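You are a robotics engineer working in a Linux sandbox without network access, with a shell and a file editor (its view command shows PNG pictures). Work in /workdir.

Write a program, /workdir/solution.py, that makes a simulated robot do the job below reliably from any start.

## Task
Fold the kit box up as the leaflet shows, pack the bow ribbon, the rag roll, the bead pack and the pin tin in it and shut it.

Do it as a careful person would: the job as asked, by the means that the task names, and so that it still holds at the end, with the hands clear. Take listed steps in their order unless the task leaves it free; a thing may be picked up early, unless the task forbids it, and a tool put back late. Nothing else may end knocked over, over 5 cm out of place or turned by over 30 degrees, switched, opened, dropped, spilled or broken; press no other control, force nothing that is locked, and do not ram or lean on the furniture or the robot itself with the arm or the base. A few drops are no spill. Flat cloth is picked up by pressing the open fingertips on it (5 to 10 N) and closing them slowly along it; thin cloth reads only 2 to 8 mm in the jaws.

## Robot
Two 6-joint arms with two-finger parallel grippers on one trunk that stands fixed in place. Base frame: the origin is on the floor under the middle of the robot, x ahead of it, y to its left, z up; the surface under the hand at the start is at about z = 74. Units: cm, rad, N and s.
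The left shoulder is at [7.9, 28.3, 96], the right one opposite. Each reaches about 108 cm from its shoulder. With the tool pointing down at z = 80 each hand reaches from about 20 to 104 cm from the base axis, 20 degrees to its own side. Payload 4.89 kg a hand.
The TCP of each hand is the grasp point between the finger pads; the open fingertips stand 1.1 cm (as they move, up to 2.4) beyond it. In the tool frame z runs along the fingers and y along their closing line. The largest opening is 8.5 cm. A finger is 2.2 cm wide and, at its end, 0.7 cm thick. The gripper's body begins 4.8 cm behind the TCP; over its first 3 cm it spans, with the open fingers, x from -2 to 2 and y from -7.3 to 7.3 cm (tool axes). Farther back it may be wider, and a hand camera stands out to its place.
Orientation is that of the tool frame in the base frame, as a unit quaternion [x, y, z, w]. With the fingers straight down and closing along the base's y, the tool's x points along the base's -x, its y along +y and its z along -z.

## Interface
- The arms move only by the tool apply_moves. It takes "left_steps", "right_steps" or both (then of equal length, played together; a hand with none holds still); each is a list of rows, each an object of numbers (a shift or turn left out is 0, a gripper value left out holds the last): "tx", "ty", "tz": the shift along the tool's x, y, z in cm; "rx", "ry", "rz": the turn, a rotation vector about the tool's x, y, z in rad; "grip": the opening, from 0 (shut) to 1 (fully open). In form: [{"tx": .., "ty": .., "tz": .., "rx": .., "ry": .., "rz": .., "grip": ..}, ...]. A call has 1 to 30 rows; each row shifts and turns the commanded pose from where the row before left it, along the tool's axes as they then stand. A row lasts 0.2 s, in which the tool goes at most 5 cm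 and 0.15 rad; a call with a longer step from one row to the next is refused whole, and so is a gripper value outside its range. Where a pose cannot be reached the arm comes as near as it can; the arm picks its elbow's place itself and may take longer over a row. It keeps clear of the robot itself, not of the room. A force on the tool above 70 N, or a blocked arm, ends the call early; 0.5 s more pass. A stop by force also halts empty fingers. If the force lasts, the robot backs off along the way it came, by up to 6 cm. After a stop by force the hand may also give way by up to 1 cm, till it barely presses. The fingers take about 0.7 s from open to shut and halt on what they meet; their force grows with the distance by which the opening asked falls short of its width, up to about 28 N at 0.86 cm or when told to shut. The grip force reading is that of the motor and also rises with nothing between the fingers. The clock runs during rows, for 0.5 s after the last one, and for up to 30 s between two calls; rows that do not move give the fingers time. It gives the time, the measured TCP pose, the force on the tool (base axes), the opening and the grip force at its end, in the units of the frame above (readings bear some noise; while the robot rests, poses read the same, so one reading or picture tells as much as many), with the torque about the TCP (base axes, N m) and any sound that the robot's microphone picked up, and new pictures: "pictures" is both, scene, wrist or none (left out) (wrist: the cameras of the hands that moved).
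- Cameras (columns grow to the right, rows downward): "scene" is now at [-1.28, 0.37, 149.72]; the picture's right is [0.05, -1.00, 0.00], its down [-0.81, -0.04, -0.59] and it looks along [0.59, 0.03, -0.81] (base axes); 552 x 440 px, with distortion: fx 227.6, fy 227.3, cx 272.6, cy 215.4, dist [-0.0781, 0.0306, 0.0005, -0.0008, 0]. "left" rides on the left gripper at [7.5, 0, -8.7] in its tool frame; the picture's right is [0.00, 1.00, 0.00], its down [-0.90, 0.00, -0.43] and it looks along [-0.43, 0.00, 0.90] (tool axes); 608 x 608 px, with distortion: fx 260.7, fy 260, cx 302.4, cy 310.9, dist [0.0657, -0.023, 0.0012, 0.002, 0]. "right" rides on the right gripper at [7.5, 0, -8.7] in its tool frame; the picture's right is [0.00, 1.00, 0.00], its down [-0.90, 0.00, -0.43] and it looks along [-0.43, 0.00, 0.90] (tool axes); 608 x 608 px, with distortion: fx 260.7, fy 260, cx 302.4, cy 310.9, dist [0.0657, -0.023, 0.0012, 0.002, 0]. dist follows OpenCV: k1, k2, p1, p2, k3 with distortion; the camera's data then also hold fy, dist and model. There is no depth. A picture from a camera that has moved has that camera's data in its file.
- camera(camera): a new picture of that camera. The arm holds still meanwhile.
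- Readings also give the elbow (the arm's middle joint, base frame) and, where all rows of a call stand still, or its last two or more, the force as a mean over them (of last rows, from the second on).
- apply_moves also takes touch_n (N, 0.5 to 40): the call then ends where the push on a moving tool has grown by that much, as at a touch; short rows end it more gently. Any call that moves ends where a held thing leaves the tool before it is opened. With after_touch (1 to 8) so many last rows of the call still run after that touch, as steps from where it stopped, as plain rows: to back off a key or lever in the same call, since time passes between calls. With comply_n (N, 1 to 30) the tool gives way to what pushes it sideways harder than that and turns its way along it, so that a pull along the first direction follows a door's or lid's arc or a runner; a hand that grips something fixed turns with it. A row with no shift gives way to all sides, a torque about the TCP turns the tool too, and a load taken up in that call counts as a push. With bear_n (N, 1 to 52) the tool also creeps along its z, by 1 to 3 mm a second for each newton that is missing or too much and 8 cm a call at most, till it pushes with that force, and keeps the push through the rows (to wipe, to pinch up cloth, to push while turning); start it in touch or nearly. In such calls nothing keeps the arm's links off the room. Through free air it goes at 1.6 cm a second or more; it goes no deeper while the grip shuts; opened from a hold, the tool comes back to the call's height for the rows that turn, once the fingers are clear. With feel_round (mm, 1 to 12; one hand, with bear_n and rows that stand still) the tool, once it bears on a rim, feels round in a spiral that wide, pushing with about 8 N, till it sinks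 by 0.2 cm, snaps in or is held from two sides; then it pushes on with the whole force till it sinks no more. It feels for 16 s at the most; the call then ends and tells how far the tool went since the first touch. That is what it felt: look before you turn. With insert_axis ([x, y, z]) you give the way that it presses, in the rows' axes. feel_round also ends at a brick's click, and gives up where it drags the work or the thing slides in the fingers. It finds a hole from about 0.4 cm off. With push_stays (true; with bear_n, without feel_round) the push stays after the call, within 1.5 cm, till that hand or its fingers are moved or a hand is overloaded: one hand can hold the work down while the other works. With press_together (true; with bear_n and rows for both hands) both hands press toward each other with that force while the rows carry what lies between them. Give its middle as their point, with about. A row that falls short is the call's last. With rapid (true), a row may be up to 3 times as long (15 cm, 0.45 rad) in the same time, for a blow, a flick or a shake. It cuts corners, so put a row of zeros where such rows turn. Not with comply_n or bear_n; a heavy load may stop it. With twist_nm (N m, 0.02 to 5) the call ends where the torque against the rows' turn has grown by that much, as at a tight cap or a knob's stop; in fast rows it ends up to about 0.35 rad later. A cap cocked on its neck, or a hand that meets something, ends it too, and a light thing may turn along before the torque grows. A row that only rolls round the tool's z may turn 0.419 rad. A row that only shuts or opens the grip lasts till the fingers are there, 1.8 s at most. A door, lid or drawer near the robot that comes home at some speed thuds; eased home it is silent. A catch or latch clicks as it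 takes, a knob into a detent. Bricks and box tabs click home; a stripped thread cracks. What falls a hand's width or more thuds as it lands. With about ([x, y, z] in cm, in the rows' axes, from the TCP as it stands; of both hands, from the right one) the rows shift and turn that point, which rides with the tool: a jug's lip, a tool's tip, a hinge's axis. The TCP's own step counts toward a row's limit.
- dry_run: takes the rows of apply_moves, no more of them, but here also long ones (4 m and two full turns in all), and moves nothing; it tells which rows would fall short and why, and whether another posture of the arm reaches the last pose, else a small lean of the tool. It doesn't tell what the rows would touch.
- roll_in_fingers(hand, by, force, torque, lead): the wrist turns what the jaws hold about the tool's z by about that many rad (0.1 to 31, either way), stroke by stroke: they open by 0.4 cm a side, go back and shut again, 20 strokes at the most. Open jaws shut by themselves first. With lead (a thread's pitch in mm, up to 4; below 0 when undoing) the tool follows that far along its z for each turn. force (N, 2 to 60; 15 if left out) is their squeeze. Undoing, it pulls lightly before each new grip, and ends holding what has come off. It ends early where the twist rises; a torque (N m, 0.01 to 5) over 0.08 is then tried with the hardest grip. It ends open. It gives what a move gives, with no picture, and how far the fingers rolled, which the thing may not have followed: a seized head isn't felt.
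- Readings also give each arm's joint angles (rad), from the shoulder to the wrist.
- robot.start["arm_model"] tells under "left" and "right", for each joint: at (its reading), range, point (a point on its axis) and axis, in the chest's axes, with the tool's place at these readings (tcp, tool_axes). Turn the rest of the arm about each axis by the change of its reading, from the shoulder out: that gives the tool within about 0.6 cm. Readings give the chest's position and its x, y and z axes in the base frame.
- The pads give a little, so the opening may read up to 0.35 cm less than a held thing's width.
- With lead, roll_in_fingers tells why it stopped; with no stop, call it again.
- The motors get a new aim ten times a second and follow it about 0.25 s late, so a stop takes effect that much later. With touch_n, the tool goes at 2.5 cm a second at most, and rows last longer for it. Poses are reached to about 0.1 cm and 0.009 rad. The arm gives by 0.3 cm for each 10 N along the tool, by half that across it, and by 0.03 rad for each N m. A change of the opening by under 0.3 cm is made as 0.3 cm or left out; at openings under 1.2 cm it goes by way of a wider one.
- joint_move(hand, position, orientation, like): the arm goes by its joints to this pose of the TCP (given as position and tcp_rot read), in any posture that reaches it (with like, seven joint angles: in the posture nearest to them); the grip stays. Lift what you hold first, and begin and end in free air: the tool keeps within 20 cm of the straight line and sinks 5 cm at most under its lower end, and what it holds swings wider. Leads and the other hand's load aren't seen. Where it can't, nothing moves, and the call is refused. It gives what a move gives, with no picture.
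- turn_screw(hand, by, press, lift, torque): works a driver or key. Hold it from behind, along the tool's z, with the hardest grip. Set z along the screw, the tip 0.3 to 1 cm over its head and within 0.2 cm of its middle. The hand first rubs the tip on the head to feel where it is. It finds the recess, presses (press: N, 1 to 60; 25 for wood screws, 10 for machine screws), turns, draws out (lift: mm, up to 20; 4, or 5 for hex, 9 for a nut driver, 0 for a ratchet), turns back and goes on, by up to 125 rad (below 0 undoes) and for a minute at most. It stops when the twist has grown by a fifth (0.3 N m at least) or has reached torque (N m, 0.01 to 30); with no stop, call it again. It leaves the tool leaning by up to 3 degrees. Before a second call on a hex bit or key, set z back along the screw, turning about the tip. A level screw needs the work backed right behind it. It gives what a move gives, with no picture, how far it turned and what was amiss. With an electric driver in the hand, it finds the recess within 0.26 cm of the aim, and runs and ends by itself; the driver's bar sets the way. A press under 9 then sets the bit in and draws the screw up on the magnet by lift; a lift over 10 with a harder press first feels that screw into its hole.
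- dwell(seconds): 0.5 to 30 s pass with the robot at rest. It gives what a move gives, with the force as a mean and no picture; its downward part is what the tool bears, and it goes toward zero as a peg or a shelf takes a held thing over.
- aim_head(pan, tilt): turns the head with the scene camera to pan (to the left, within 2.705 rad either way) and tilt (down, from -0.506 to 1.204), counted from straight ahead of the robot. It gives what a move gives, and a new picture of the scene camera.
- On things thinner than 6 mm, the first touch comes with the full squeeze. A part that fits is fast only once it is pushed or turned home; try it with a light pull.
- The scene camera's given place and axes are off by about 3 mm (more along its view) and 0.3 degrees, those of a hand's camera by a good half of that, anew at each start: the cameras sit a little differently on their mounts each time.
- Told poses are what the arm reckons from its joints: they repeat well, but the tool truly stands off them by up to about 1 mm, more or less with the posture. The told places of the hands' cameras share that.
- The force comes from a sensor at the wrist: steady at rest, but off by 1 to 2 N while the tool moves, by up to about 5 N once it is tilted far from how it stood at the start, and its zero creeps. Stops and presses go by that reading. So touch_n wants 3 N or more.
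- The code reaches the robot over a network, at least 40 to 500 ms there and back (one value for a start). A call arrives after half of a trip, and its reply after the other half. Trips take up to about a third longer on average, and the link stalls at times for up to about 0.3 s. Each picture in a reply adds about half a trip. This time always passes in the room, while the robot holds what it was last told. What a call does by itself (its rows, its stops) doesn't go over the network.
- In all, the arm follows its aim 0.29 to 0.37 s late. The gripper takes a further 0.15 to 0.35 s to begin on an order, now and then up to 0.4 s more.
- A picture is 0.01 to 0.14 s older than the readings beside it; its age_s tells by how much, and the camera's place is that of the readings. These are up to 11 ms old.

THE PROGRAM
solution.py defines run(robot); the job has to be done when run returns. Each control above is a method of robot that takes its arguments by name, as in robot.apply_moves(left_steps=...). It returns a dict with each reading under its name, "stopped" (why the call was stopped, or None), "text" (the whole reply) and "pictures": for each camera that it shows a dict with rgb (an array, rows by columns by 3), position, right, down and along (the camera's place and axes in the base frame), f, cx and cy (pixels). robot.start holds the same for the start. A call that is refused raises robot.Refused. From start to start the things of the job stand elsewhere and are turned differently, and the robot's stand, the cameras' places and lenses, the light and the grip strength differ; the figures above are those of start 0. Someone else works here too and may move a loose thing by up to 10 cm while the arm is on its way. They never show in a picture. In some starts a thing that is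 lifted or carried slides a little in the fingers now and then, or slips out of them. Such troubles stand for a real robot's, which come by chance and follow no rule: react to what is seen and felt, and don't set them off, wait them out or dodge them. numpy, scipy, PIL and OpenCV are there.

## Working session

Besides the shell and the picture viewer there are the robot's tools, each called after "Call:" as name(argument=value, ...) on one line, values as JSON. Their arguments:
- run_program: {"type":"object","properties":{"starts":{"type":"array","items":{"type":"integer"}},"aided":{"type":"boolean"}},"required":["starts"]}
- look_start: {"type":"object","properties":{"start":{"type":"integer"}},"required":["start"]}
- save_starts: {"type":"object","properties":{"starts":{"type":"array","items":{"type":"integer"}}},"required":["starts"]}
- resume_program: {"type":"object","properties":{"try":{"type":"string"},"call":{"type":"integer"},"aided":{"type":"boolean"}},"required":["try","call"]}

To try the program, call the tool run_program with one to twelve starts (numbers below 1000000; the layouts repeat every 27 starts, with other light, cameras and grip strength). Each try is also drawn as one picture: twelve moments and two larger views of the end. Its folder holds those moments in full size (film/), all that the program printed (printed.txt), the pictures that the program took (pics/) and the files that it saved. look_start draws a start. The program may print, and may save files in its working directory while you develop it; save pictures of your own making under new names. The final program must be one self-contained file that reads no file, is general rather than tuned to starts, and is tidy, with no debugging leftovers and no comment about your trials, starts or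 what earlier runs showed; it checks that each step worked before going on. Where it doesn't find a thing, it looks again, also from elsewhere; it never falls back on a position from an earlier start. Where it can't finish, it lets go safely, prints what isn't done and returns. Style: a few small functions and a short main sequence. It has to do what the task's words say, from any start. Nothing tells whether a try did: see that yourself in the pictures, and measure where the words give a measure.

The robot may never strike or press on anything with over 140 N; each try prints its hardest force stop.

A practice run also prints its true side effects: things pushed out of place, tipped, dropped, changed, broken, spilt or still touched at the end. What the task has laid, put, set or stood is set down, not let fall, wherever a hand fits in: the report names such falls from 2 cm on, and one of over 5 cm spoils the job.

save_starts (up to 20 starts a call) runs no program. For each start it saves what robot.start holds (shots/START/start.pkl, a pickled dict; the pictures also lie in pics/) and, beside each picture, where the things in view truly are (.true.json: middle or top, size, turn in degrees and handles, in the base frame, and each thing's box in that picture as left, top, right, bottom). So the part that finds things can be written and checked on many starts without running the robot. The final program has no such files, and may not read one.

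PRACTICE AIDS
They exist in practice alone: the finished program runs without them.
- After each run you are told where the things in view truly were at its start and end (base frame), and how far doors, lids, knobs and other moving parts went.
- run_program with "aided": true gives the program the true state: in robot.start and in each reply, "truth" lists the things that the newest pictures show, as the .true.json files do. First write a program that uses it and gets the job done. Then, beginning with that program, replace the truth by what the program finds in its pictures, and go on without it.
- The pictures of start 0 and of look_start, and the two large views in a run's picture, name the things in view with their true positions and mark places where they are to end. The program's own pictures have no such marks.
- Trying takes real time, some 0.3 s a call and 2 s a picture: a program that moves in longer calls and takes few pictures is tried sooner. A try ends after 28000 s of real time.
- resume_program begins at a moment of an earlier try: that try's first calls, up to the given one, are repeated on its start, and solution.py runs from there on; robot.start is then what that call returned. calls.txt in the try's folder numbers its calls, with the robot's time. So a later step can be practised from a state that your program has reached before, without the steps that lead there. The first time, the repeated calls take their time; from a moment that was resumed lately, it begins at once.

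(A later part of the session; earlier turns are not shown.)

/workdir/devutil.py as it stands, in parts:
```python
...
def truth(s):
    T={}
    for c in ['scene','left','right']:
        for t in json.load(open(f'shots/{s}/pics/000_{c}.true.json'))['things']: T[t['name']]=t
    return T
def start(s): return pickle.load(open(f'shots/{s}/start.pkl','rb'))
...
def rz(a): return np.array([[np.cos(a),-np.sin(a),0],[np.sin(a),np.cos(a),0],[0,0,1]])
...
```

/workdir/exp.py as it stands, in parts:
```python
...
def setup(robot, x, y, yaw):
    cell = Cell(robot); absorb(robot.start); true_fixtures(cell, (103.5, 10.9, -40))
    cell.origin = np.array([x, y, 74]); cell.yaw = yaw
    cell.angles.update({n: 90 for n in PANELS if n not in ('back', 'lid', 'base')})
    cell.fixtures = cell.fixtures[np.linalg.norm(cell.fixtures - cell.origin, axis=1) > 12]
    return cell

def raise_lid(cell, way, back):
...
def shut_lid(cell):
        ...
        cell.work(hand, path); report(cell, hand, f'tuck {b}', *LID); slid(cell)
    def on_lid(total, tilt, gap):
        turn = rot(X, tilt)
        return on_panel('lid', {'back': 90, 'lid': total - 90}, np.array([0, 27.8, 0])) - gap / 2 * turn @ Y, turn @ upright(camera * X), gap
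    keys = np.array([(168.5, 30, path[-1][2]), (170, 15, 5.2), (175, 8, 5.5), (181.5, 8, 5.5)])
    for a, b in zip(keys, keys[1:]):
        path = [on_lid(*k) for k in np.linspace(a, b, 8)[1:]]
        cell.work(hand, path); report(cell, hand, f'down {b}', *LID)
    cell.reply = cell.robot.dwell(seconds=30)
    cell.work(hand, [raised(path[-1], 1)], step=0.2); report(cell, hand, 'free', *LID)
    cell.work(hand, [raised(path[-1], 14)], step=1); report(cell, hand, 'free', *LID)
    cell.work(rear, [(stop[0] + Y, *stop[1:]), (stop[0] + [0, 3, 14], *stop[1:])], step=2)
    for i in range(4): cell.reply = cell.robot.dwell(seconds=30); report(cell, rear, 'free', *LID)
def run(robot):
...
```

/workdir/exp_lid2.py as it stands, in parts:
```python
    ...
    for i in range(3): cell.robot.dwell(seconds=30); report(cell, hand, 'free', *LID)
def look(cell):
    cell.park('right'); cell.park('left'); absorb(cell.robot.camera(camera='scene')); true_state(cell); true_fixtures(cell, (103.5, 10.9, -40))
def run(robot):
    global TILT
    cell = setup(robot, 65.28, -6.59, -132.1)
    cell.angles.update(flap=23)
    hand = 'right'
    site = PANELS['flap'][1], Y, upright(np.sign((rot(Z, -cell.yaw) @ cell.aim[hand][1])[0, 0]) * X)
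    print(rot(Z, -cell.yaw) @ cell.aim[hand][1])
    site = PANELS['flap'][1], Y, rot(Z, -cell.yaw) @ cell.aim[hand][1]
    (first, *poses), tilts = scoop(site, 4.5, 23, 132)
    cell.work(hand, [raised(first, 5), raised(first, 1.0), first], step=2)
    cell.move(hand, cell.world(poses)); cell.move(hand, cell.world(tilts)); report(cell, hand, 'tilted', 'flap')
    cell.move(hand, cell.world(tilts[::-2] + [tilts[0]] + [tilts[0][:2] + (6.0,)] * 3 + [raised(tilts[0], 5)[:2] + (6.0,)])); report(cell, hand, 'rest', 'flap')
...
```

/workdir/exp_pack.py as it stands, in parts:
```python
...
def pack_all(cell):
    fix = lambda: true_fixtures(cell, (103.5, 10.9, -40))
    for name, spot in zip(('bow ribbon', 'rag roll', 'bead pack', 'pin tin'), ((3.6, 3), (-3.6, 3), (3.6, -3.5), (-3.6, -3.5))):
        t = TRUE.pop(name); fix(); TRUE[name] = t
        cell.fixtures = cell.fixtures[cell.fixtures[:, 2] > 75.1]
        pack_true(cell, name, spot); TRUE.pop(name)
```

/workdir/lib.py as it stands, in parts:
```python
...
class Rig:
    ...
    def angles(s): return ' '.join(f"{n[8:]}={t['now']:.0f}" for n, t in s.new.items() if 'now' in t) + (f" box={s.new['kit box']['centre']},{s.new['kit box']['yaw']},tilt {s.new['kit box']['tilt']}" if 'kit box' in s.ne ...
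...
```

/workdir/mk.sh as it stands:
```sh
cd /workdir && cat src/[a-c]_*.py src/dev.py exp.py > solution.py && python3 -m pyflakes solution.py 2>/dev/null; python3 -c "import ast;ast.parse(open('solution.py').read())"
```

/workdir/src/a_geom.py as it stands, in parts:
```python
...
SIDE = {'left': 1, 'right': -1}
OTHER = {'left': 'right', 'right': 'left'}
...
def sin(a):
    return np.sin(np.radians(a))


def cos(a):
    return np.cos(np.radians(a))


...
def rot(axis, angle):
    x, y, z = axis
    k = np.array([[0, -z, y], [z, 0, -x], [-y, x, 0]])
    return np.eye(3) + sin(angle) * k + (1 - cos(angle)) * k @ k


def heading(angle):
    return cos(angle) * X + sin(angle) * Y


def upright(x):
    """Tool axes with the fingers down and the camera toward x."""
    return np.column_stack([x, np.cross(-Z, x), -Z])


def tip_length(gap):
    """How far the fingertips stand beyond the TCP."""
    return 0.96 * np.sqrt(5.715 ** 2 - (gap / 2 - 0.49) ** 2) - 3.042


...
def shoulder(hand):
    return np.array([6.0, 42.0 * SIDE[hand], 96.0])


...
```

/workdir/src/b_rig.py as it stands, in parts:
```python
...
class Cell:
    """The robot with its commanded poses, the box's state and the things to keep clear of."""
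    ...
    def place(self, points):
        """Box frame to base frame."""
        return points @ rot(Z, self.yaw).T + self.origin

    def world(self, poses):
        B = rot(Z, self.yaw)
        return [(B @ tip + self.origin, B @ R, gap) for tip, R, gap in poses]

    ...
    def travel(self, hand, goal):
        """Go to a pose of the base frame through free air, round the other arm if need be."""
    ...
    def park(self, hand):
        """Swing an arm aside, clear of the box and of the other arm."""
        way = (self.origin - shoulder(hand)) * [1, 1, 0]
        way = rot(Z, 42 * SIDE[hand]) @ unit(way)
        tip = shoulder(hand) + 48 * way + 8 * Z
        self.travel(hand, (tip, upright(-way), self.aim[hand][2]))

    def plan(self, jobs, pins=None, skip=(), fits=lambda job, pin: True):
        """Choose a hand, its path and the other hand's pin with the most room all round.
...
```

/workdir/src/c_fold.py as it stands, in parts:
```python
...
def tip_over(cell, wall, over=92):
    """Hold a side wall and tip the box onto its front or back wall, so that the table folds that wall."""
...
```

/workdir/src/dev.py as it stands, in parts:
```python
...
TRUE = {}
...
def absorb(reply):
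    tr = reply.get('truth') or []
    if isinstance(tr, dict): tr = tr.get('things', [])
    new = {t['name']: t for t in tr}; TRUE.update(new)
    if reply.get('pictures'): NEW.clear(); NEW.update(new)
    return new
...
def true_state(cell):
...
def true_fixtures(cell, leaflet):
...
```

Call:
resume_program(try="072_start14", call=295, aided=true)

```text
start 14: the program ran to its end; ended at 1154 s after 46 calls; force stops 0; side effects: none; picture: runs/074_start14/film.png
truly, at the start (base frame, cm): kit box middle [69.3, -9.6, 74.1], turned -134.0 degrees; bow ribbon middle [44.9, 9.8, 76.1], turned -54.0 degrees; kit box inside top [69.4, -9.7, 74.3], turned -134.0 degrees; rag roll middle [51.8, 14.8, 76.2], turned -54.0 degrees; bead pack middle [58.5, 19.6, 76.1], turned -54.0 degrees; pin tin middle [65.2, 24.4, 76.0], turned -54.0 degrees; kit box right front ear middle [52.0, -10.7, 74.1], turned to -0.0 degrees (shut 90.0, open 0.0); kit box right side middle [60.4, -18.8, 74.1], turned to -0.0 degrees (shut 90.0, open 0.0); kit box front wall middle [60.8, -1.4, 74.1], turned to -0.0 degrees (shut 90.0, open 0.0); kit box wall top middle [58.6, 0.7, 74.1], turned to -0.0 degrees (shut 90.0, open 0.0); kit box right back ear middle [68.9, -26.9, 74.1], turned to 0.0 degrees (shut 90.0, open 0.0); goods board middle [55.1, 17.1, 74.4], turned -54.0 degrees; kit box inner wall middle [56.5, 2.7, 74.1], turned to -0.0 degrees (shut 90.0, open 0.0); kit box back wall middle [77.8, -17.8, 74.1], turned to -0.0 degrees (shut 90.0, open 0.0); kit box left front ear middle [69.7, 7.8, 74.1], turned to -0.0 degrees (shut 90.0, open 0.0); kit box left side middle [78.2, -0.3, 74.1], turned to 0.0 degrees (shut 90.0, open 0.0)
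truly, at the end (base frame, cm): kit box middle [65.3, -6.2, 74.1], turned -134.0 degrees; kit box wall top middle [59.0, 0.0, 79.5], turned to 87.9 degrees (shut 90.0, open 0.0); kit box back wall middle [71.9, -12.7, 76.8], turned to 87.7 degrees (shut 90.0, open 0.0); kit box lid middle [65.8, -6.7, 79.2], turned to 93.8 degrees (shut 90.0, open 0.0); kit box inner wall middle [59.3, -0.3, 76.9], turned to 91.3 degrees (shut 90.0, open 0.0); kit box lid flap middle [59.6, -0.6, 76.8], turned to 86.0 degrees (shut 90.0, open 0.0); kit box front wall middle [58.8, 0.2, 76.8], turned to 89.5 degrees (shut 90.0, open 0.0); kit box right back ear middle [66.6, -17.6, 76.8], turned to 89.6 degrees (shut 90.0, open 0.0); kit box right lid wing middle [58.8, -13.4, 77.1], turned to 90.3 degrees (shut 90.0, open 0.0); kit box right side middle [58.2, -13.5, 76.8], turned to 89.6 degrees (shut 90.0, open 0.0); kit box left side middle [72.4, 1.0, 76.8], turned to 89.6 degrees (shut 90.0, open 0.0); goods board middle [55.1, 17.1, 74.4], turned -54.0 degrees; box leaflet middle [103.5, 10.9, 87.3], turned -40.0 degrees
truly, parts that move: kit box right front ear turns from 90 (shut) to 0 (open) degrees: -0 at the start, -0 to 89.6 on the way, 89.6 at the end; kit box right side turns from 90 (shut) to 0 (open) degrees: -0 at the start, -0 to 89.6 on the way, 89.6 at the end; kit box front wall turns from 90 (shut) to 0 (open) degrees: -0 at the start, -0 to 89.5 on the way, 89.5 at the end; kit box wall top turns from 90 (shut) to 0 (open) degrees: -0 at the start, -0 to 87.9 on the way, 87.9 at the end; kit box right back ear turns from 90 (shut) to 0 (open) degrees: 0 at the start, 0 to 91.8 on the way, 89.6 at the end; kit box inner wall turns from 90 (shut) to 0 (open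) degrees: -0 at the start, -0 to 91.3 on the way, 91.3 at the end; kit box back wall turns from 90 (shut) to 0 (open) degrees: -0 at the start, -0 to 90.5 on the way, 87.7 at the end; kit box left front ear turns from 90 (shut) to 0 (open) degrees: -0 at the start, -0 to -0 on the way, -0 at the end
  slid [ 0.03 -0.03] 0.0
[952] taken: back=90.5 lid=58.9 flap=77.3 left wing=91.4 right wing=90.7 err [ 0.09 -0.16 -0.09] F [ 0.49 -0.78  0.8 ] gap 5.48 [65.47 -6.32] -134.4
      slid [ 0.03 -0.11] -0.1
[956] stop: back=90.5 lid=58.1 flap=78.7 left wing=91.4 right wing=90.7 err [-0.    0.   -0.04] F [-0.77  0.93 -0.5 ] gap 7.0 [65.47 -6.32] -134.4
      slid [ 0.03 -0.08] -0.1
[959] tuck [151.  85.   3.  30.   2.]: back=90.2 lid=58.2 flap=86.2 left wing=91.4 right wing=90.7 err [ 0.09 -0.21 -0.03] F [-0.16 -1.41  0.8 ] gap 5.48 [65.47 -6.32] -134.4
      slid [ 0.03 -0.08] -0.0
[963] tuck [151. 108.   3.  30.   1.]: back=88.3 lid=60.4 flap=101.2 left wing=91.4 right wing=90.7 err [ 0.08 -0.23 -0.04] F [-0.08 -1.34  1.3 ] gap 4.31 [65.47 -6.32] -134.4
      slid [ 0.02 -0.08] -0.0
[966] tuck [160.  108.    3.   30.    0.4]: back=89.4 lid=70.4 flap=103.9 right wing=90.7 err [ 0.07 -0.15 -0.1 ] F [ 0.27 -1.13  1.1 ] gap 4.07 [65.47 -6.32] -134.4
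      slid [ 0.03 -0.05] 0.0
[971] tuck [168.5 108.    3.   30.    0.3]: back=88.4 lid=80.5 flap=99.5 left wing=91.4 err [ 0.07 -0.19 -0.1 ] F [ 0.19 -2.34  0.7 ] gap 4.73 [65.47 -6.32] -134.4
      slid [ 0.02 -0.06] 0.1
[975] down [170.   15.    5.2]: back=87.5 lid=82.5 flap=92.9 left wing=91.4 err [ 0.07 -0.11 -0.05] F [ 0.99 -0.43  0.6 ] gap 5.17 [65.47 -6.32] -134.4
[979] down [175.    8.    5.5]: back=87.3 lid=87.8 flap=90.6 left wing=91.4 err [ 0.03 -0.16 -0.06] F [-0.22 -0.92  0.7 ] gap 5.48 [65.47 -6.32] -134.4
[983] down [181.5   8.    5.5]: back=87.7 lid=93.7 flap=86.1 left wing=91.1 err [ 0.02 -0.11 -0.02] F [-0.08 -0.64  1.4 ] gap 5.48 [65.47 -6.32] -134.4
[1017] free: back=87.7 lid=93.8 flap=86.0 left wing=91.1 err [ 0.03 -0.16 -0.06] F [-0.01 -1.13 -0.3 ] gap 5.48 [65.47 -6.32] -134.4
[1022] free: back=87.7 lid=93.8 left wing=91.1 right wing=90.3 err [ 0.1  -0.15 -0.03] F [ 0.07 -0.21 -1.  ] gap 5.48 [65.47 -6.32] -134.4
[1058] free: back=87.7 lid=93.8 flap=86.0 left wing=91.1 right wing=90.3 err [-0.05  0.04  0.01] F [-1.12  0.72 -1.  ] gap 7.0 [65.47 -6.32] -134.4
[1089] free: back=87.7 lid=93.8 flap=86.0 left wing=91.1 right wing=90.3 err [-0.06  0.03  0.01] F [-0.99  0.43 -0.9 ] gap 7.0 [65.47 -6.32] -134.4
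[1121] free: back=87.7 lid=93.8 flap=86.0 left wing=91.1 right wing=90.3 err [-0.05  0.04  0.01] F [-1.06  0.51 -0.8 ] gap 7.0 [65.47 -6.32] -134.4
[1152] free: back=87.7 lid=93.8 flap=86.0 left wing=91.1 right wing=90.3 err [-0.05  0.04 -0.  ] F [-0.98  0.72 -0.8 ] gap 7.0 [65.47 -6.32] -134.4
```

```bash
cd /workdir; cp exp.py exp_lid3.py; ls runs/074*/film | tail -3; python3 - <<'E'
import cv2,glob
im=cv2.imread(glob.glob('runs/074*/film.png')[0]); cv2.imwrite('m1.png',im[600:])
s=open('exp_lid3.py').read()
i=s.index('def run')
s=open('exp_pack.py').read()+s[:i]+'''def look(cell):
    cell.park('right'); cell.park('left'); absorb(cell.robot.camera(camera='scene')); true_state(cell); true_fixtures(cell, (103.5, 10.9, -40))
def run(robot):
    cell = setup(robot, 65.28, -6.59, -132.1)
    cell.angles.update(flap=77.5)
    look(cell)
    tip_over(cell, 'back')
    look(cell)
    pack_all(cell)
    look(cell)
    raise_lid(cell, np.linspace((34.1, -1), (40, 56), 15), np.linspace((40, 56), (42, 25), 8))
    shut_lid(cell)
'''
s=s.replace("for i in range(4): cell.reply","for i in range(2): cell.reply").replace("    cell.reply = cell.robot.dwell(seconds=30)\n","")
open('exp.py','w').write(s)
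E
sh mk.sh; grep " 75[0-9]\." runs/063*/calls.txt
```

```text
09_1154s.png
10_1154s.png
11_1154s.png
237 751.9 s apply_moves
238 752.4 s camera
239 754.9 s apply_moves
```

View /workdir/m1.png

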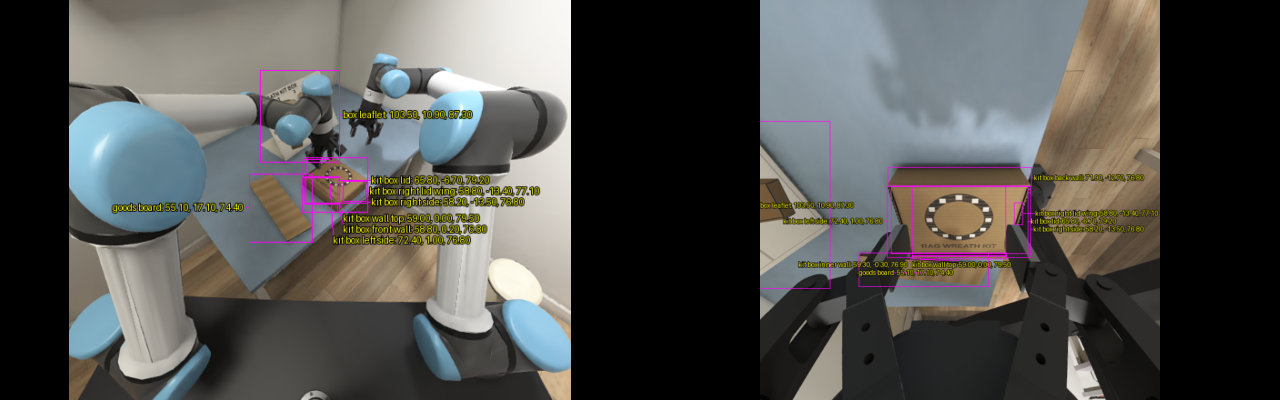

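Call:
resume_program(try="063_start14", call=238, aided=true)

```text
start 14: the program ran to its end; ended at 1058 s after 97 calls; force stops 0; side effects: none; picture: runs/075_start14/film.png
truly, at the start (base frame, cm): kit box middle [69.3, -9.6, 74.1], turned -134.0 degrees; bow ribbon middle [44.9, 9.8, 76.1], turned -54.0 degrees; kit box inside top [69.4, -9.7, 74.3], turned -134.0 degrees; rag roll middle [51.8, 14.8, 76.2], turned -54.0 degrees; bead pack middle [58.5, 19.6, 76.1], turned -54.0 degrees; pin tin middle [65.2, 24.4, 76.0], turned -54.0 degrees; kit box right front ear middle [52.0, -10.7, 74.1], turned to -0.0 degrees (shut 90.0, open 0.0); kit box right side middle [60.4, -18.8, 74.1], turned to -0.0 degrees (shut 90.0, open 0.0); kit box front wall middle [60.8, -1.4, 74.1], turned to -0.0 degrees (shut 90.0, open 0.0); kit box wall top middle [58.6, 0.7, 74.1], turned to -0.0 degrees (shut 90.0, open 0.0); kit box right back ear middle [68.9, -26.9, 74.1], turned to 0.0 degrees (shut 90.0, open 0.0); goods board middle [55.1, 17.1, 74.4], turned -54.0 degrees; kit box inner wall middle [56.5, 2.7, 74.1], turned to -0.0 degrees (shut 90.0, open 0.0); kit box back wall middle [77.8, -17.8, 74.1], turned to -0.0 degrees (shut 90.0, open 0.0); kit box left front ear middle [69.7, 7.8, 74.1], turned to -0.0 degrees (shut 90.0, open 0.0); kit box left side middle [78.2, -0.3, 74.1], turned to 0.0 degrees (shut 90.0, open 0.0)
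truly, at the end (base frame, cm): kit box wall top middle [58.6, -0.2, 79.5], turned to 87.9 degrees (shut 90.0, open 0.0); kit box lid middle [65.5, -6.8, 79.7], turned to 90.7 degrees (shut 90.0, open 0.0); kit box lid flap middle [59.1, -0.8, 77.7], turned to 88.8 degrees (shut 90.0, open 0.0); kit box back wall middle [71.7, -12.7, 76.8], turned to 87.7 degrees (shut 90.0, open 0.0); kit box inner wall middle [58.8, -0.5, 76.9], turned to 91.3 degrees (shut 90.0, open 0.0); kit box front wall middle [58.3, 0.0, 76.8], turned to 89.5 degrees (shut 90.0, open 0.0); kit box right back ear middle [66.3, -17.6, 76.8], turned to 91.3 degrees (shut 90.0, open 0.0); kit box left lid wing middle [71.8, 0.5, 77.6], turned to 91.4 degrees (shut 90.0, open 0.0); kit box right lid wing middle [58.5, -13.5, 77.6], turned to 90.7 degrees (shut 90.0, open 0.0); kit box right side middle [57.9, -13.7, 76.8], turned to 89.4 degrees (shut 90.0, open 0.0); kit box left side middle [72.0, 1.0, 76.8], turned to 89.5 degrees (shut 90.0, open 0.0); goods board middle [55.1, 17.1, 74.4], turned -54.0 degrees; box leaflet middle [103.5, 10.9, 87.3], turned -40.0 degrees
truly, parts that move: kit box right front ear turns from 90 (shut) to 0 (open) degrees: -0 at the start, -0 to 89.6 on the way, 89.6 at the end; kit box right side turns from 90 (shut) to 0 (open) degrees: -0 at the start, -0 to 89.4 on the way, 89.4 at the end; kit box front wall turns from 90 (shut) to 0 (open) degrees: -0 at the start, -0 to 89.5 on the way, 89.5 at the end; kit box wall top turns from 90 (shut) to 0 (open) degrees: -0 at the start, -0 to 88 on the way, 87.9 at the end; kit box right back ear turns from 90 (shut) to 0 (open) degrees: 0 at the start, 0 to 92 on the way, 91.3 at the end; kit box inner wall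 turns from 90 (shut) to 0 (open) degrees: -0 at the start, -0 to 91.3 on the way, 91.3 at the end; kit box back wall turns from 90 (shut) to 0 (open) degrees: -0 at the start, -0 to 90.5 on the way, 87.7 at the end; kit box left front ear turns from 90 (shut) to 0 (open) degrees: -0 at the start, -0 to -0 on the way, -0 at the end
.58 31.34 31.42 31.79 30.65 30.43] [10.46 15.25 14.55]
apart 4.78542435197892 [21.99 22.32 22.32 22.32 22.37 22.29 22.29] [10.46 15.25 14.55]
[945] held: back=90.5 lid=57.7 flap=77.1 left wing=91.4 right wing=90.7 err [ 0.25 -0.13  0.06] F [-1.18  0.94  1.7 ] gap 7.0 [65.08 -6.45] -133.8
      slid [-0.02  0.01] 0.2
[954] taken: back=90.5 lid=59.4 flap=84.7 left wing=91.4 right wing=90.7 err [ 0.06 -0.03 -0.06] F [-0.16 -0.99  1.  ] gap 5.37 [65.08 -6.45] -133.8
      slid [-0.03 -0.  ] 0.1
[957] stop: back=90.5 lid=58.2 flap=86.4 left wing=91.4 right wing=90.7 err [ 0.18 -0.07  0.06] F [-0.94  2.42 -0.5 ] gap 7.0 [65.08 -6.45] -133.8
      slid [-0.03 -0.03] 0.1
[960] tuck [151.  85.   3.  30.   2.]: back=90.5 lid=57.8 flap=88.9 left wing=91.4 right wing=90.7 err [ 0.09 -0.02 -0.01] F [ 0.2  -0.78  0.6 ] gap 5.37 [65.08 -6.45] -133.8
      slid [-0.02 -0.05] 0.1
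[963] tuck [151. 108.   3.  30.   1.]: back=90.5 lid=57.6 flap=105.2 left wing=91.4 right wing=90.7 err [ 0.08 -0.05  0.06] F [ 0.32 -1.77  1.3 ] gap 4.4 [65.08 -6.45] -133.8
      slid [-0.03 -0.05] 0.1
[966] tuck [160.  108.    3.   30.    0.4]: back=90.3 lid=68.6 flap=107.5 right wing=90.7 err [0.08 0.02 0.03] F [ 0.03 -1.77  1.1 ] gap 4.07 [65.08 -6.45] -133.8
      slid [-0.03 -0.05] 0.1
[970] tuck [168.5 108.    3.   30.    0.3]: back=89.8 lid=78.4 flap=108.2 right wing=90.7 err [ 0.09  0.01 -0.01] F [-0.14 -3.32  1.4 ] gap 4.49 [65.08 -6.45] -133.8
      slid [-0.03 -0.05] 0.2
[975] down [170.   15.    5.2]: back=90.1 lid=79.4 flap=96.1 right wing=90.7 err [0.09 0.07 0.01] F [ 0.41 -0.57  0.7 ] gap 5.19 [65.08 -6.45] -133.8
[979] down [175.    8.    5.5]: back=89.9 lid=85.1 flap=93.8 right wing=90.7 err [ 0.11  0.04 -0.07] F [-0.15 -0.42  0.1 ] gap 5.52 [65.08 -6.45] -133.8
[982] down [181.5   8.    5.5]: back=90.0 lid=91.5 flap=88.7 right wing=90.7 err [ 0.09  0.07 -0.03] F [-0.15 -0.42  1.5 ] gap 5.52 [65.08 -6.45] -133.8
[986] free: back=89.8 lid=91.4 flap=88.8 right wing=90.7 err [ 0.09  0.05 -0.07] F [ 0.07 -0.21 -1.  ] gap 5.52 [65.08 -6.45] -133.8
[991] free: back=89.1 lid=91.1 flap=88.9 left wing=91.4 right wing=90.7 err [ 0.02  0.08 -0.02] F [-0.29 -0.28 -0.9 ] gap 5.52 [65.08 -6.45] -133.8
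[1026] free: back=87.7 lid=90.7 flap=88.8 left wing=91.4 right wing=90.7 err [ 0.26 -0.11  0.01] F [-0.55  0.58 -1.3 ] gap 7.0 [65.08 -6.45] -133.8
[1057] free: back=87.7 lid=90.7 flap=88.8 left wing=91.4 right wing=90.7 err [ 0.26 -0.11  0.01] F [-0.76  0.65 -1.  ] gap 7.0 [65.08 -6.45] -133.8
```

```bash
cd /workdir; python3 - <<'E'
from devutil import *
for s in range(27):
    T=truth(s); b=T.get('kit box')
    if not b: print(s,'no box',list(T)[:20]); continue
    B=rz(np.radians(b['yaw'])); o=np.array(b['centre'])
    out=f"{s:2d} box {b['centre'][:2]} {b['yaw']:.0f}"
    for n in('goods board','box leaflet'):
        if n in T: t=T[n]; out+=f"  {n} {np.round((np.array(t['centre'])-o)@B,1)[:2]} {(t['yaw']-b['yaw']+180)%360-180:.0f}"
    print(out)
E
cat t3.py
```

```text
 0 box [75.0, -6.9] -140  goods board [  3.7 -30.5] -64
 1 box [47.4, -51.3] 170  goods board [ -3.5 -35.5] -64
 2 box [72.4, -25.8] -124  goods board [-17.2 -28.9] -94
 3 box [75.6, -17.0] -137  goods board [ -3.6 -30.1] 84
 4 box [40.0, -56.5] 175  goods board [-12.9 -39.4] -61
 5 box [34.8, -53.3] -171
 6 box [43.6, -53.3] 157  box leaflet [-30.9  -6.1] 111
 7 box [34.6, -58.5] -174  goods board [-10.  -33.2] 79
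 8 box [69.8, -23.9] -154  goods board [  5. -28.] -97
 9 box [33.5, -54.4] -174  goods board [ -9.7 -32.9] 82
10 box [72.1, -7.5] -132  goods board [-23.3 -33.9] -123
11 box [37.0, -53.4] -172
12 box [69.2, 5.5] -160  goods board [  0.5 -30.7] -97
13 box [74.2, -4.8] -125
14 box [69.3, -9.6] -134  goods board [ -9.3 -28.8] 80
15 box [78.1, -14.9] -146  goods board [ -5.9 -33.8] 114
16 box [33.7, -49.9] 176  goods board [ -3.  -26.7] 90
17 box [76.5, -22.9] -141  goods board [-15.8 -40.1] -115
18 box [39.3, -65.2] 172  box leaflet [-31.3  -0.5] 84
19 box [82.1, -25.6] -148  goods board [ -8.9 -40.2] -44
20 box [34.0, -62.3] -179  goods board [ -5.5 -38.9] 120  box leaflet [-33.5   6.6] 92
21 box [45.4, -60.4] -157  goods board [-16.3 -35.4] 83
22 box [76.8, -3.7] -175  goods board [ 16.7 -26.2] 143
23 box [44.7, -61.0] 155
24 box [47.4, -55.4] -151  goods board [-15.1 -30.8] 70
25 box [36.0, -55.0] 158  goods board [  5.4 -34.1] 109
26 box [36.0, -55.6] -161
import numpy as np, cv2
from devutil import *
exec(open('src/a_geom.py').read())
ims=[]
for s in range(27):
    T=truth(s); st=start(s); pic=st['pictures']['scene']
    ppc=2.2; xr=(-10,135); yr=(-115,55)
    im=ortho(pic,(0,0),0,xr,yr,ppc,74).copy()
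    def px(p): return (int((p[0]-xr[0])*ppc),int((yr[1]-p[1])*ppc))
    b=T['kit box']; B=rot(Z,b['yaw'])
    for n,(pa,c,w,o) in PANELS.items():
        cv2.polylines(im,[np.array([px(p) for p in o@B.T+b['centre']])],True,(255,255,0),1)
    if 'goods board' in T:
        g=T['goods board']; o=np.array([[-5.5,-17,0],[5.5,-17,0],[5.5,17,0],[-5.5,17,0]])@rot(Z,g['yaw']).T+g['centre']
        cv2.polylines(im,[np.array([px(p) for p in o])],True,(255,0,0),1)
    for h in SIDE:
        cv2.circle(im,px(shoulder(h)),int(91*ppc),(0,255,0),1); cv2.circle(im,px(shoulder(h)),int(25*ppc),(0,255,0),1)
    cv2.putText(im,str(s),(3,14),0,0.5,(255,255,255),1)
    ims.append(im)
f2=[1,4,5,6,7,9,11,16,18,20,21,23,24,25,26]
montage([ims[s] for s in f2],5,'m1.png'); montage([ims[s] for s in range(27) if s not in f2],4,'m2.png')
```

```bash
cd /workdir; python3 t3.py
```

```text
(no output)
```

View /workdir/m1.png

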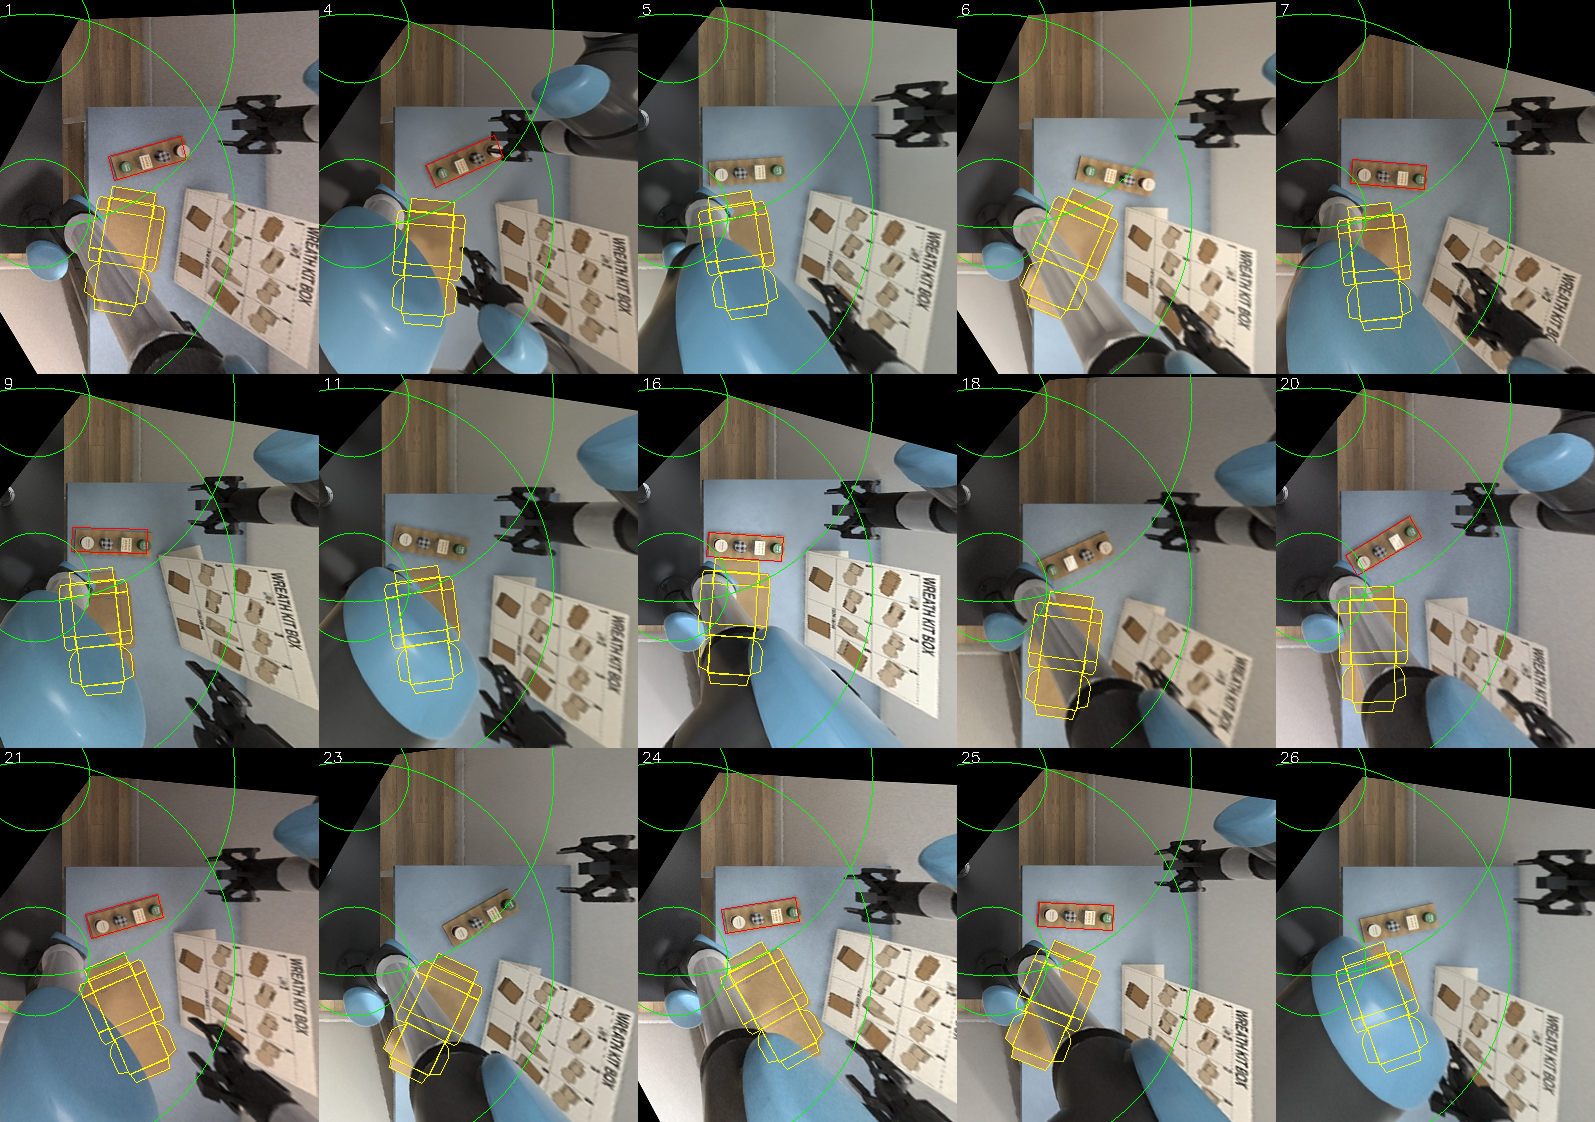

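View /workdir/m2.png

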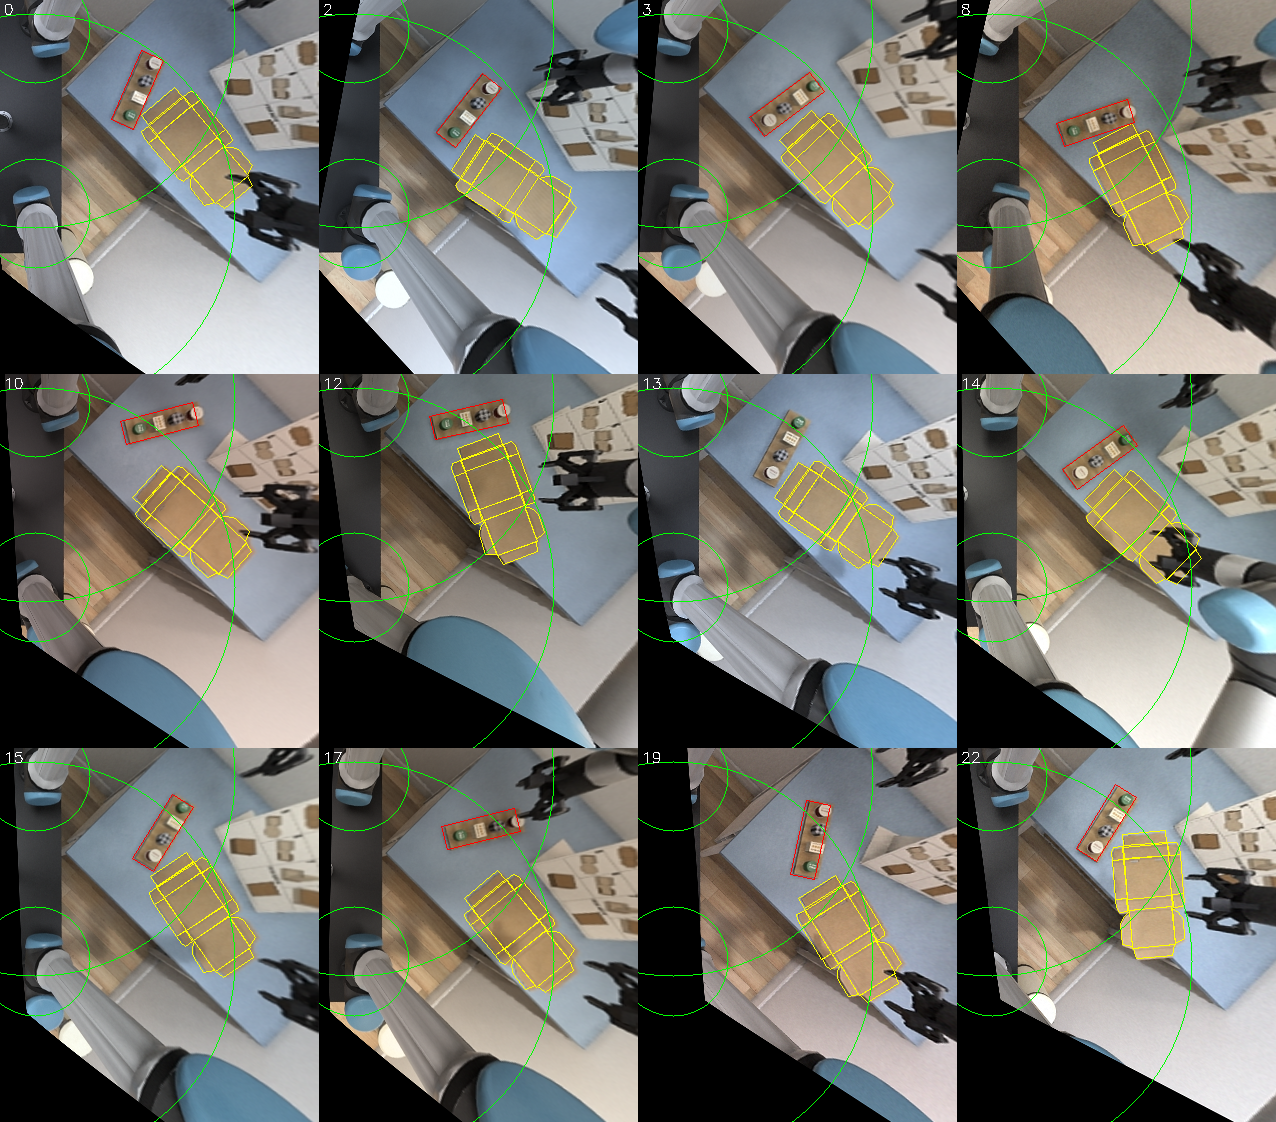

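```bash
cd /workdir; python3 - <<'E'
from devutil import *
for s in range(0,27,2):
    st=start(s); print(s, st['head pan, tilt'] if 'head pan, tilt' in st else [ (k,v) for k,v in st.items() if 'head' in k], np.round(st['left_position']), np.round(st['right_position']), np.round(st['pictures']['scene']['position'],1), np.round(st['chest position'],1) if 'chest position' in st else '')
print(list(st))
E
cat > exp.py <<'E'
import json
def sight(target, way, slant, roll, far=30):
    """A pose from which the hand's camera sees a point above the fingers."""
    R = rot(Z, way) @ rot(Y, slant) @ upright(heading(roll)) @ rot(Y, 8.5)
    eye = target + far * (sin(slant) * heading(way) + cos(slant) * Z)
    return eye - R @ [7.5, 0, -8.7 - tip_length(8.5)], R, 8.5
def run(robot):
    cell = Cell(robot); absorb(robot.start)
    for hand in SIDE:
        way = heading(72 * SIDE[hand])
        cell.travel(hand, (shoulder(hand) + 46 * way + 12 * Z, upright(-way), 8.5))
    b = TRUE['kit box']; cell.origin = np.array([*b['centre'][:2], 74.]); cell.yaw = b['yaw']
    absorb(robot.aim_head(pan=float(np.arctan2(b['centre'][1], b['centre'][0])) * 0.8, tilt=0.94))
    lf = TRUE.get('box leaflet'); print(lf)
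    true_fixtures(cell, (*lf['centre'][:2], lf['yaw']) if lf else (*cell.place(np.array([-31., 0, 0]))[:2], cell.yaw + 90))
    for target, way in (((0, 0, 0), 0), ((0, 0, 0), 180), ((0, 20, 0), 90), ((0, -25, 0), 270)):
        jobs = [(abs(turn) / 30 + abs(slant - 35) / 20, [sight(np.array(target), way + turn, slant, roll)], (turn, slant, roll)) for turn in (0, 30, -30, 60, -60, 90, -90) for slant in (35, 20, 5) for roll in (0, 90, 180, 270)]
        hand, (_, (pose,), info), _ = cell.plan(jobs); print(hand, info)
        cell.park(OTHER[hand]); cell.travel(hand, cell.world([pose])[0]); absorb(robot.camera(camera=hand))
    json.dump(TRUE, open('true.json', 'w'))
E
sh mk.sh
```

```text
0 [0.051, 0.939] [ 57.  36. 105.] [ 53. -19. 108.] [ -1.3   0.4 149.7] [-0.  0. 96.]
2 [-0.185, 0.855] [62. 11. 98.] [ 68. -43. 108.] [ -0.9  -1.4 150.4] [ 0. -0. 96.]
4 [-0.607, 0.899] [47. -6. 98.] [ 38. -47.  98.] [ -2.4  -4.3 150. ] [ 0. -0. 96.]
6 [-0.468, 0.927] [ 56.  -1. 103.] [ 54. -59. 100.] [ -2.   -3.3 149.8] [-0.  0. 96.]
8 [-0.206, 0.897] [64.  8. 99.] [ 50. -37. 108.] [ -1.2  -1.5 150. ] [-0.  0. 96.]
10 [0.063, 0.873] [48. 40. 99.] [ 56.  -5. 108.] [ -0.8   0.5 150.1] [ 0.  0. 96.]
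12 [0.136, 0.878] [ 50.  44. 104.] [ 56.   4. 104.] [ -1.    1.  150.2] [-0. -0. 96.]
14 [0.019, 0.901] [ 52.  30. 103.] [ 54. -16.  99.] [ -1.    0.2 150. ] [-0.  0. 96.]
16 [-0.777, 0.998] [ 47.  -6. 102.] [ 43. -56. 102.] [ -3.6  -4.9 149.3] [ 0. -0. 96.]
18 [-0.688, 0.906] [ 47.  -8. 104.] [ 49. -59.  99.] [ -2.8  -4.8 150. ] [-0. -0. 96.]
20 [-0.668, 0.951] [47. -6. 99.] [ 50. -56. 108.] [ -2.9  -4.5 149.6] [ 0. -0. 96.]
22 [0.129, 0.843] [ 55.  38. 102.] [ 56.  -6. 106.] [ -0.8   1.  150.4] [-0.  0. 96.]
24 [-0.56, 0.93] [ 55.  -9. 100.] [ 48. -52. 106.] [ -2.3  -3.9 149.8] [-0. -0. 96.]
26 [-0.642, 0.942] [ 56.  -5. 107.] [ 36. -53. 103.] [ -2.7  -4.4 149.7] [-0. -0. 96.]
['stopped', 'text', 'time', 'left_position', 'left_tcp_rot', 'left_wrist_force', 'left_wrist_torque', 'left_finger_gap', 'left_finger_force', 'left_joint angles', 'left_elbow', 'right_position', 'right_tcp_rot', 'right_wrist_force', 'right_wrist_torque', 'right_finger_gap', 'right_finger_force', 'right_joint angles', 'right_elbow', 'chest position', 'chest axes', 'head pan, tilt', 'pictures', 'arm_model']
```

Call:
run_program(starts=[0,1], aided=true)

```text
start 0: the program ran to its end; ended at 56 s after 17 calls; force stops 0; side effects: none; picture: runs/076_start0/film.png
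truly, at the start (base frame, cm): kit box middle [75.0, -6.9, 74.1], turned -140.0 degrees; bow ribbon middle [57.6, 25.5, 76.1], turned 156.0 degrees; kit box inside top [75.1, -7.0, 74.3], turned -140.0 degrees; rag roll middle [54.2, 17.7, 76.2], turned 156.0 degrees; bead pack middle [50.8, 10.2, 76.1], turned 156.0 degrees; pin tin middle [47.4, 2.7, 76.0], turned 156.0 degrees; kit box right side middle [65.2, -15.1, 74.1], turned to 0.0 degrees (shut 90.0, open 0.0); kit box right front ear middle [57.7, -6.1, 74.1], turned to -0.0 degrees (shut 90.0, open 0.0); goods board middle [52.5, 14.1, 74.4], turned 156.0 degrees; kit box right back ear middle [72.7, -24.1, 74.1], turned to 0.0 degrees (shut 90.0, open 0.0); kit box front wall middle [67.5, 2.2, 74.1], turned to -0.0 degrees (shut 90.0, open 0.0); kit box inner wall middle [63.7, 6.7, 74.1], turned to -0.0 degrees (shut 90.0, open 0.0); kit box wall top middle [65.5, 4.5, 74.1], turned to -0.0 degrees (shut 90.0, open 0.0); kit box left front ear middle [77.3, 10.3, 74.1], turned to -0.0 degrees (shut 90.0, open 0.0); kit box back wall middle [82.6, -16.0, 74.1], turned to -0.0 degrees (shut 90.0, open 0.0)
truly, at the end (base frame, cm): kit box middle [75.0, -6.9, 74.1], turned -140.0 degrees; bow ribbon middle [57.6, 25.5, 76.1], turned 156.0 degrees; kit box inside top [75.1, -7.0, 74.3], turned -140.0 degrees; rag roll middle [54.2, 17.7, 76.2], turned 156.0 degrees; bead pack middle [50.8, 10.2, 76.1], turned 156.0 degrees; pin tin middle [47.4, 2.7, 76.0], turned 156.0 degrees; goods board middle [52.5, 14.1, 74.4], turned 156.0 degrees; kit box inner wall middle [63.7, 6.7, 74.1], turned to -0.0 degrees (shut 90.0, open 0.0); kit box wall top middle [65.5, 4.5, 74.1], turned to -0.0 degrees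 (shut 90.0, open 0.0); kit box front wall middle [67.5, 2.2, 74.1], turned to -0.0 degrees (shut 90.0, open 0.0); kit box right front ear middle [57.7, -6.1, 74.1], turned to -0.0 degrees (shut 90.0, open 0.0); kit box left front ear middle [77.3, 10.3, 74.1], turned to -0.0 degrees (shut 90.0, open 0.0); kit box right side middle [65.2, -15.1, 74.1], turned to 0.0 degrees (shut 90.0, open 0.0); kit box left side middle [84.9, 1.3, 74.1], turned to 0.0 degrees (shut 90.0, open 0.0)
truly, parts that move: kit box right side turns from 90 (shut) to 0 (open) degrees: 0 at the start, 0 to 0 on the way, 0 at the end; kit box right front ear turns from 90 (shut) to 0 (open) degrees: -0 at the start, -0 to -0 on the way, -0 at the end; kit box right back ear turns from 90 (shut) to 0 (open) degrees: 0 at the start, 0 to 0 on the way, 0 at the end; kit box front wall turns from 90 (shut) to 0 (open) degrees: -0 at the start, -0 to -0 on the way, -0 at the end; kit box inner wall turns from 90 (shut) to 0 (open) degrees: -0 at the start, -0 to -0 on the way, -0 at the end; kit box wall top turns from 90 (shut) to 0 (open) degrees: -0 at the start, -0 to -0 on the way, -0 at the end; kit box left front ear turns from 90 (shut) to 0 (open) degrees: -0 at the start, -0 to -0 on the way, -0 at the end; kit box back wall turns from 90 (shut) to 0 (open) degrees: -0 at the start, -0 to -0 on the way, -0 at the end
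None
   plan left room 7.7
left (0, 35, 0)
   plan left room 3.6
left (0, 35, 270)
   plan right room 4.8
right (0, 20, 90)
   plan left room 15.8
left (0, 35, 0)

start 1: the program crashed; ended at 17 s after 5 calls; force stops 0; side effects: none; picture: runs/076_start1/film.png
truly, at the start (base frame, cm): kit box middle [47.4, -51.3, 74.1], turned 170.0 degrees; bow ribbon middle [69.0, -13.4, 76.1], turned 106.0 degrees; kit box inside top [47.4, -51.5, 74.3], turned 170.0 degrees; rag roll middle [60.8, -15.8, 76.2], turned 106.0 degrees; bead pack middle [53.0, -18.0, 76.1], turned 106.0 degrees; pin tin middle [45.0, -20.3, 76.0], turned 106.0 degrees; kit box back wall middle [45.3, -63.0, 74.1], turned to -0.0 degrees (shut 90.0, open 0.0); kit box lid middle [43.4, -74.1, 74.1], turned to 0.0 degrees (shut 90.0, open 0.0); kit box left back ear middle [58.0, -65.1, 74.1], turned to 0.0 degrees (shut 90.0, open 0.0); kit box left lid wing middle [54.9, -76.5, 74.1], turned to 0.0 degrees (shut 90.0, open 0.0); kit box right back ear middle [32.8, -60.6, 74.1], turned to 0.0 degrees (shut 90.0, open 0.0); kit box right lid wing middle [31.7, -72.4, 74.1], turned to 0.0 degrees (shut 90.0, open 0.0); kit box lid flap middle [41.4, -84.8, 74.1], turned to 0.0 degrees (shut 90.0, open 0.0); kit box left side middle [60.0, -53.6, 74.1], turned to 0.0 degrees (shut 90.0, open 0.0); kit box right side middle [34.8, -49.1, 74.1], turned to 0.0 degrees (shut 90.0, open 0.0); goods board middle [57.0, -16.9, 74.4], turned 106.0 degrees
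truly, at the end (base frame, cm): kit box middle [47.4, -51.3, 74.1], turned 170.0 degrees; bow ribbon middle [69.0, -13.4, 76.1], turned 106.0 degrees; kit box inside top [47.4, -51.5, 74.3], turned 170.0 degrees; rag roll middle [60.8, -15.8, 76.2], turned 106.0 degrees; bead pack middle [53.0, -18.0, 76.1], turned 106.0 degrees; pin tin middle [45.0, -20.3, 76.0], turned 106.0 degrees; kit box lid flap middle [41.4, -84.8, 74.1], turned to 0.0 degrees (shut 90.0, open 0.0); kit box right lid wing middle [31.7, -72.4, 74.1], turned to 0.0 degrees (shut 90.0, open 0.0); kit box lid middle [43.4, -74.1, 74.1], turned to 0.0 degrees (shut 90.0, open 0.0); kit box right back ear middle [32.8, -60.6, 74.1], turned to 0.0 degrees (shut 90.0, open 0.0); kit box back wall middle [45.3, -63.0, 74.1], turned to -0.0 degrees (shut 90.0, open 0.0); kit box left lid wing middle [54.9, -76.5, 74.1], turned to 0.0 degrees (shut 90.0, open 0.0); kit box left back ear middle [58.0, -65.1, 74.1], turned to 0.0 degrees (shut 90.0, open 0.0); kit box right side middle [34.8, -49.1, 74.1], turned to 0.0 degrees (shut 90.0, open 0.0)
truly, parts that move: kit box back wall turns from 90 (shut) to 0 (open) degrees: -0 at the start, -0 to -0 on the way, -0 at the end; kit box lid turns from 90 (shut) to 0 (open) degrees: 0 at the start, 0 to 0 on the way, 0 at the end; kit box left back ear turns from 90 (shut) to 0 (open) degrees: 0 at the start, 0 to 0 on the way, 0 at the end; kit box left lid wing turns from 90 (shut) to 0 (open) degrees: 0 at the start, 0 to 0 on the way, 0 at the end; kit box right back ear turns from 90 (shut) to 0 (open) degrees: 0 at the start, 0 to 0 on the way, 0 at the end; kit box right lid wing turns from 90 (shut) to 0 (open) degrees: 0 at the start, 0 to 0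 on the way, 0 at the end; kit box lid flap turns from 90 (shut) to 0 (open) degrees: 0 at the start, 0 to 0 on the way, 0 at the end; kit box left side turns from 90 (shut) to 0 (open) degrees: 0 at the start, 0 to 0 on the way, 0 at the end
None
   plan left room 8.9
left (0, 35, 90)
   ! left left hand out of reach, approached as far as the arm can: row 12 (row 12: the arm would meet the robot's body; short by 0.8 cm and 0.0 rad)
Traceback (most recent call last):
  File "solution.py", line 683, in run
    cell.park(OTHER[hand]); cell.travel(hand, cell.world([pose])[0]); absorb(robot.camera(camera=hand))
                            ~~~~~~~~~~~^^^^^^^^^^^^^^^^^^^^^^^^^^^^^
  File "solution.py", line 322, in travel
    raise Failed(f'the {hand} arm was stopped on its way')
<run_path>.Failed: the left arm was stopped on its way
```

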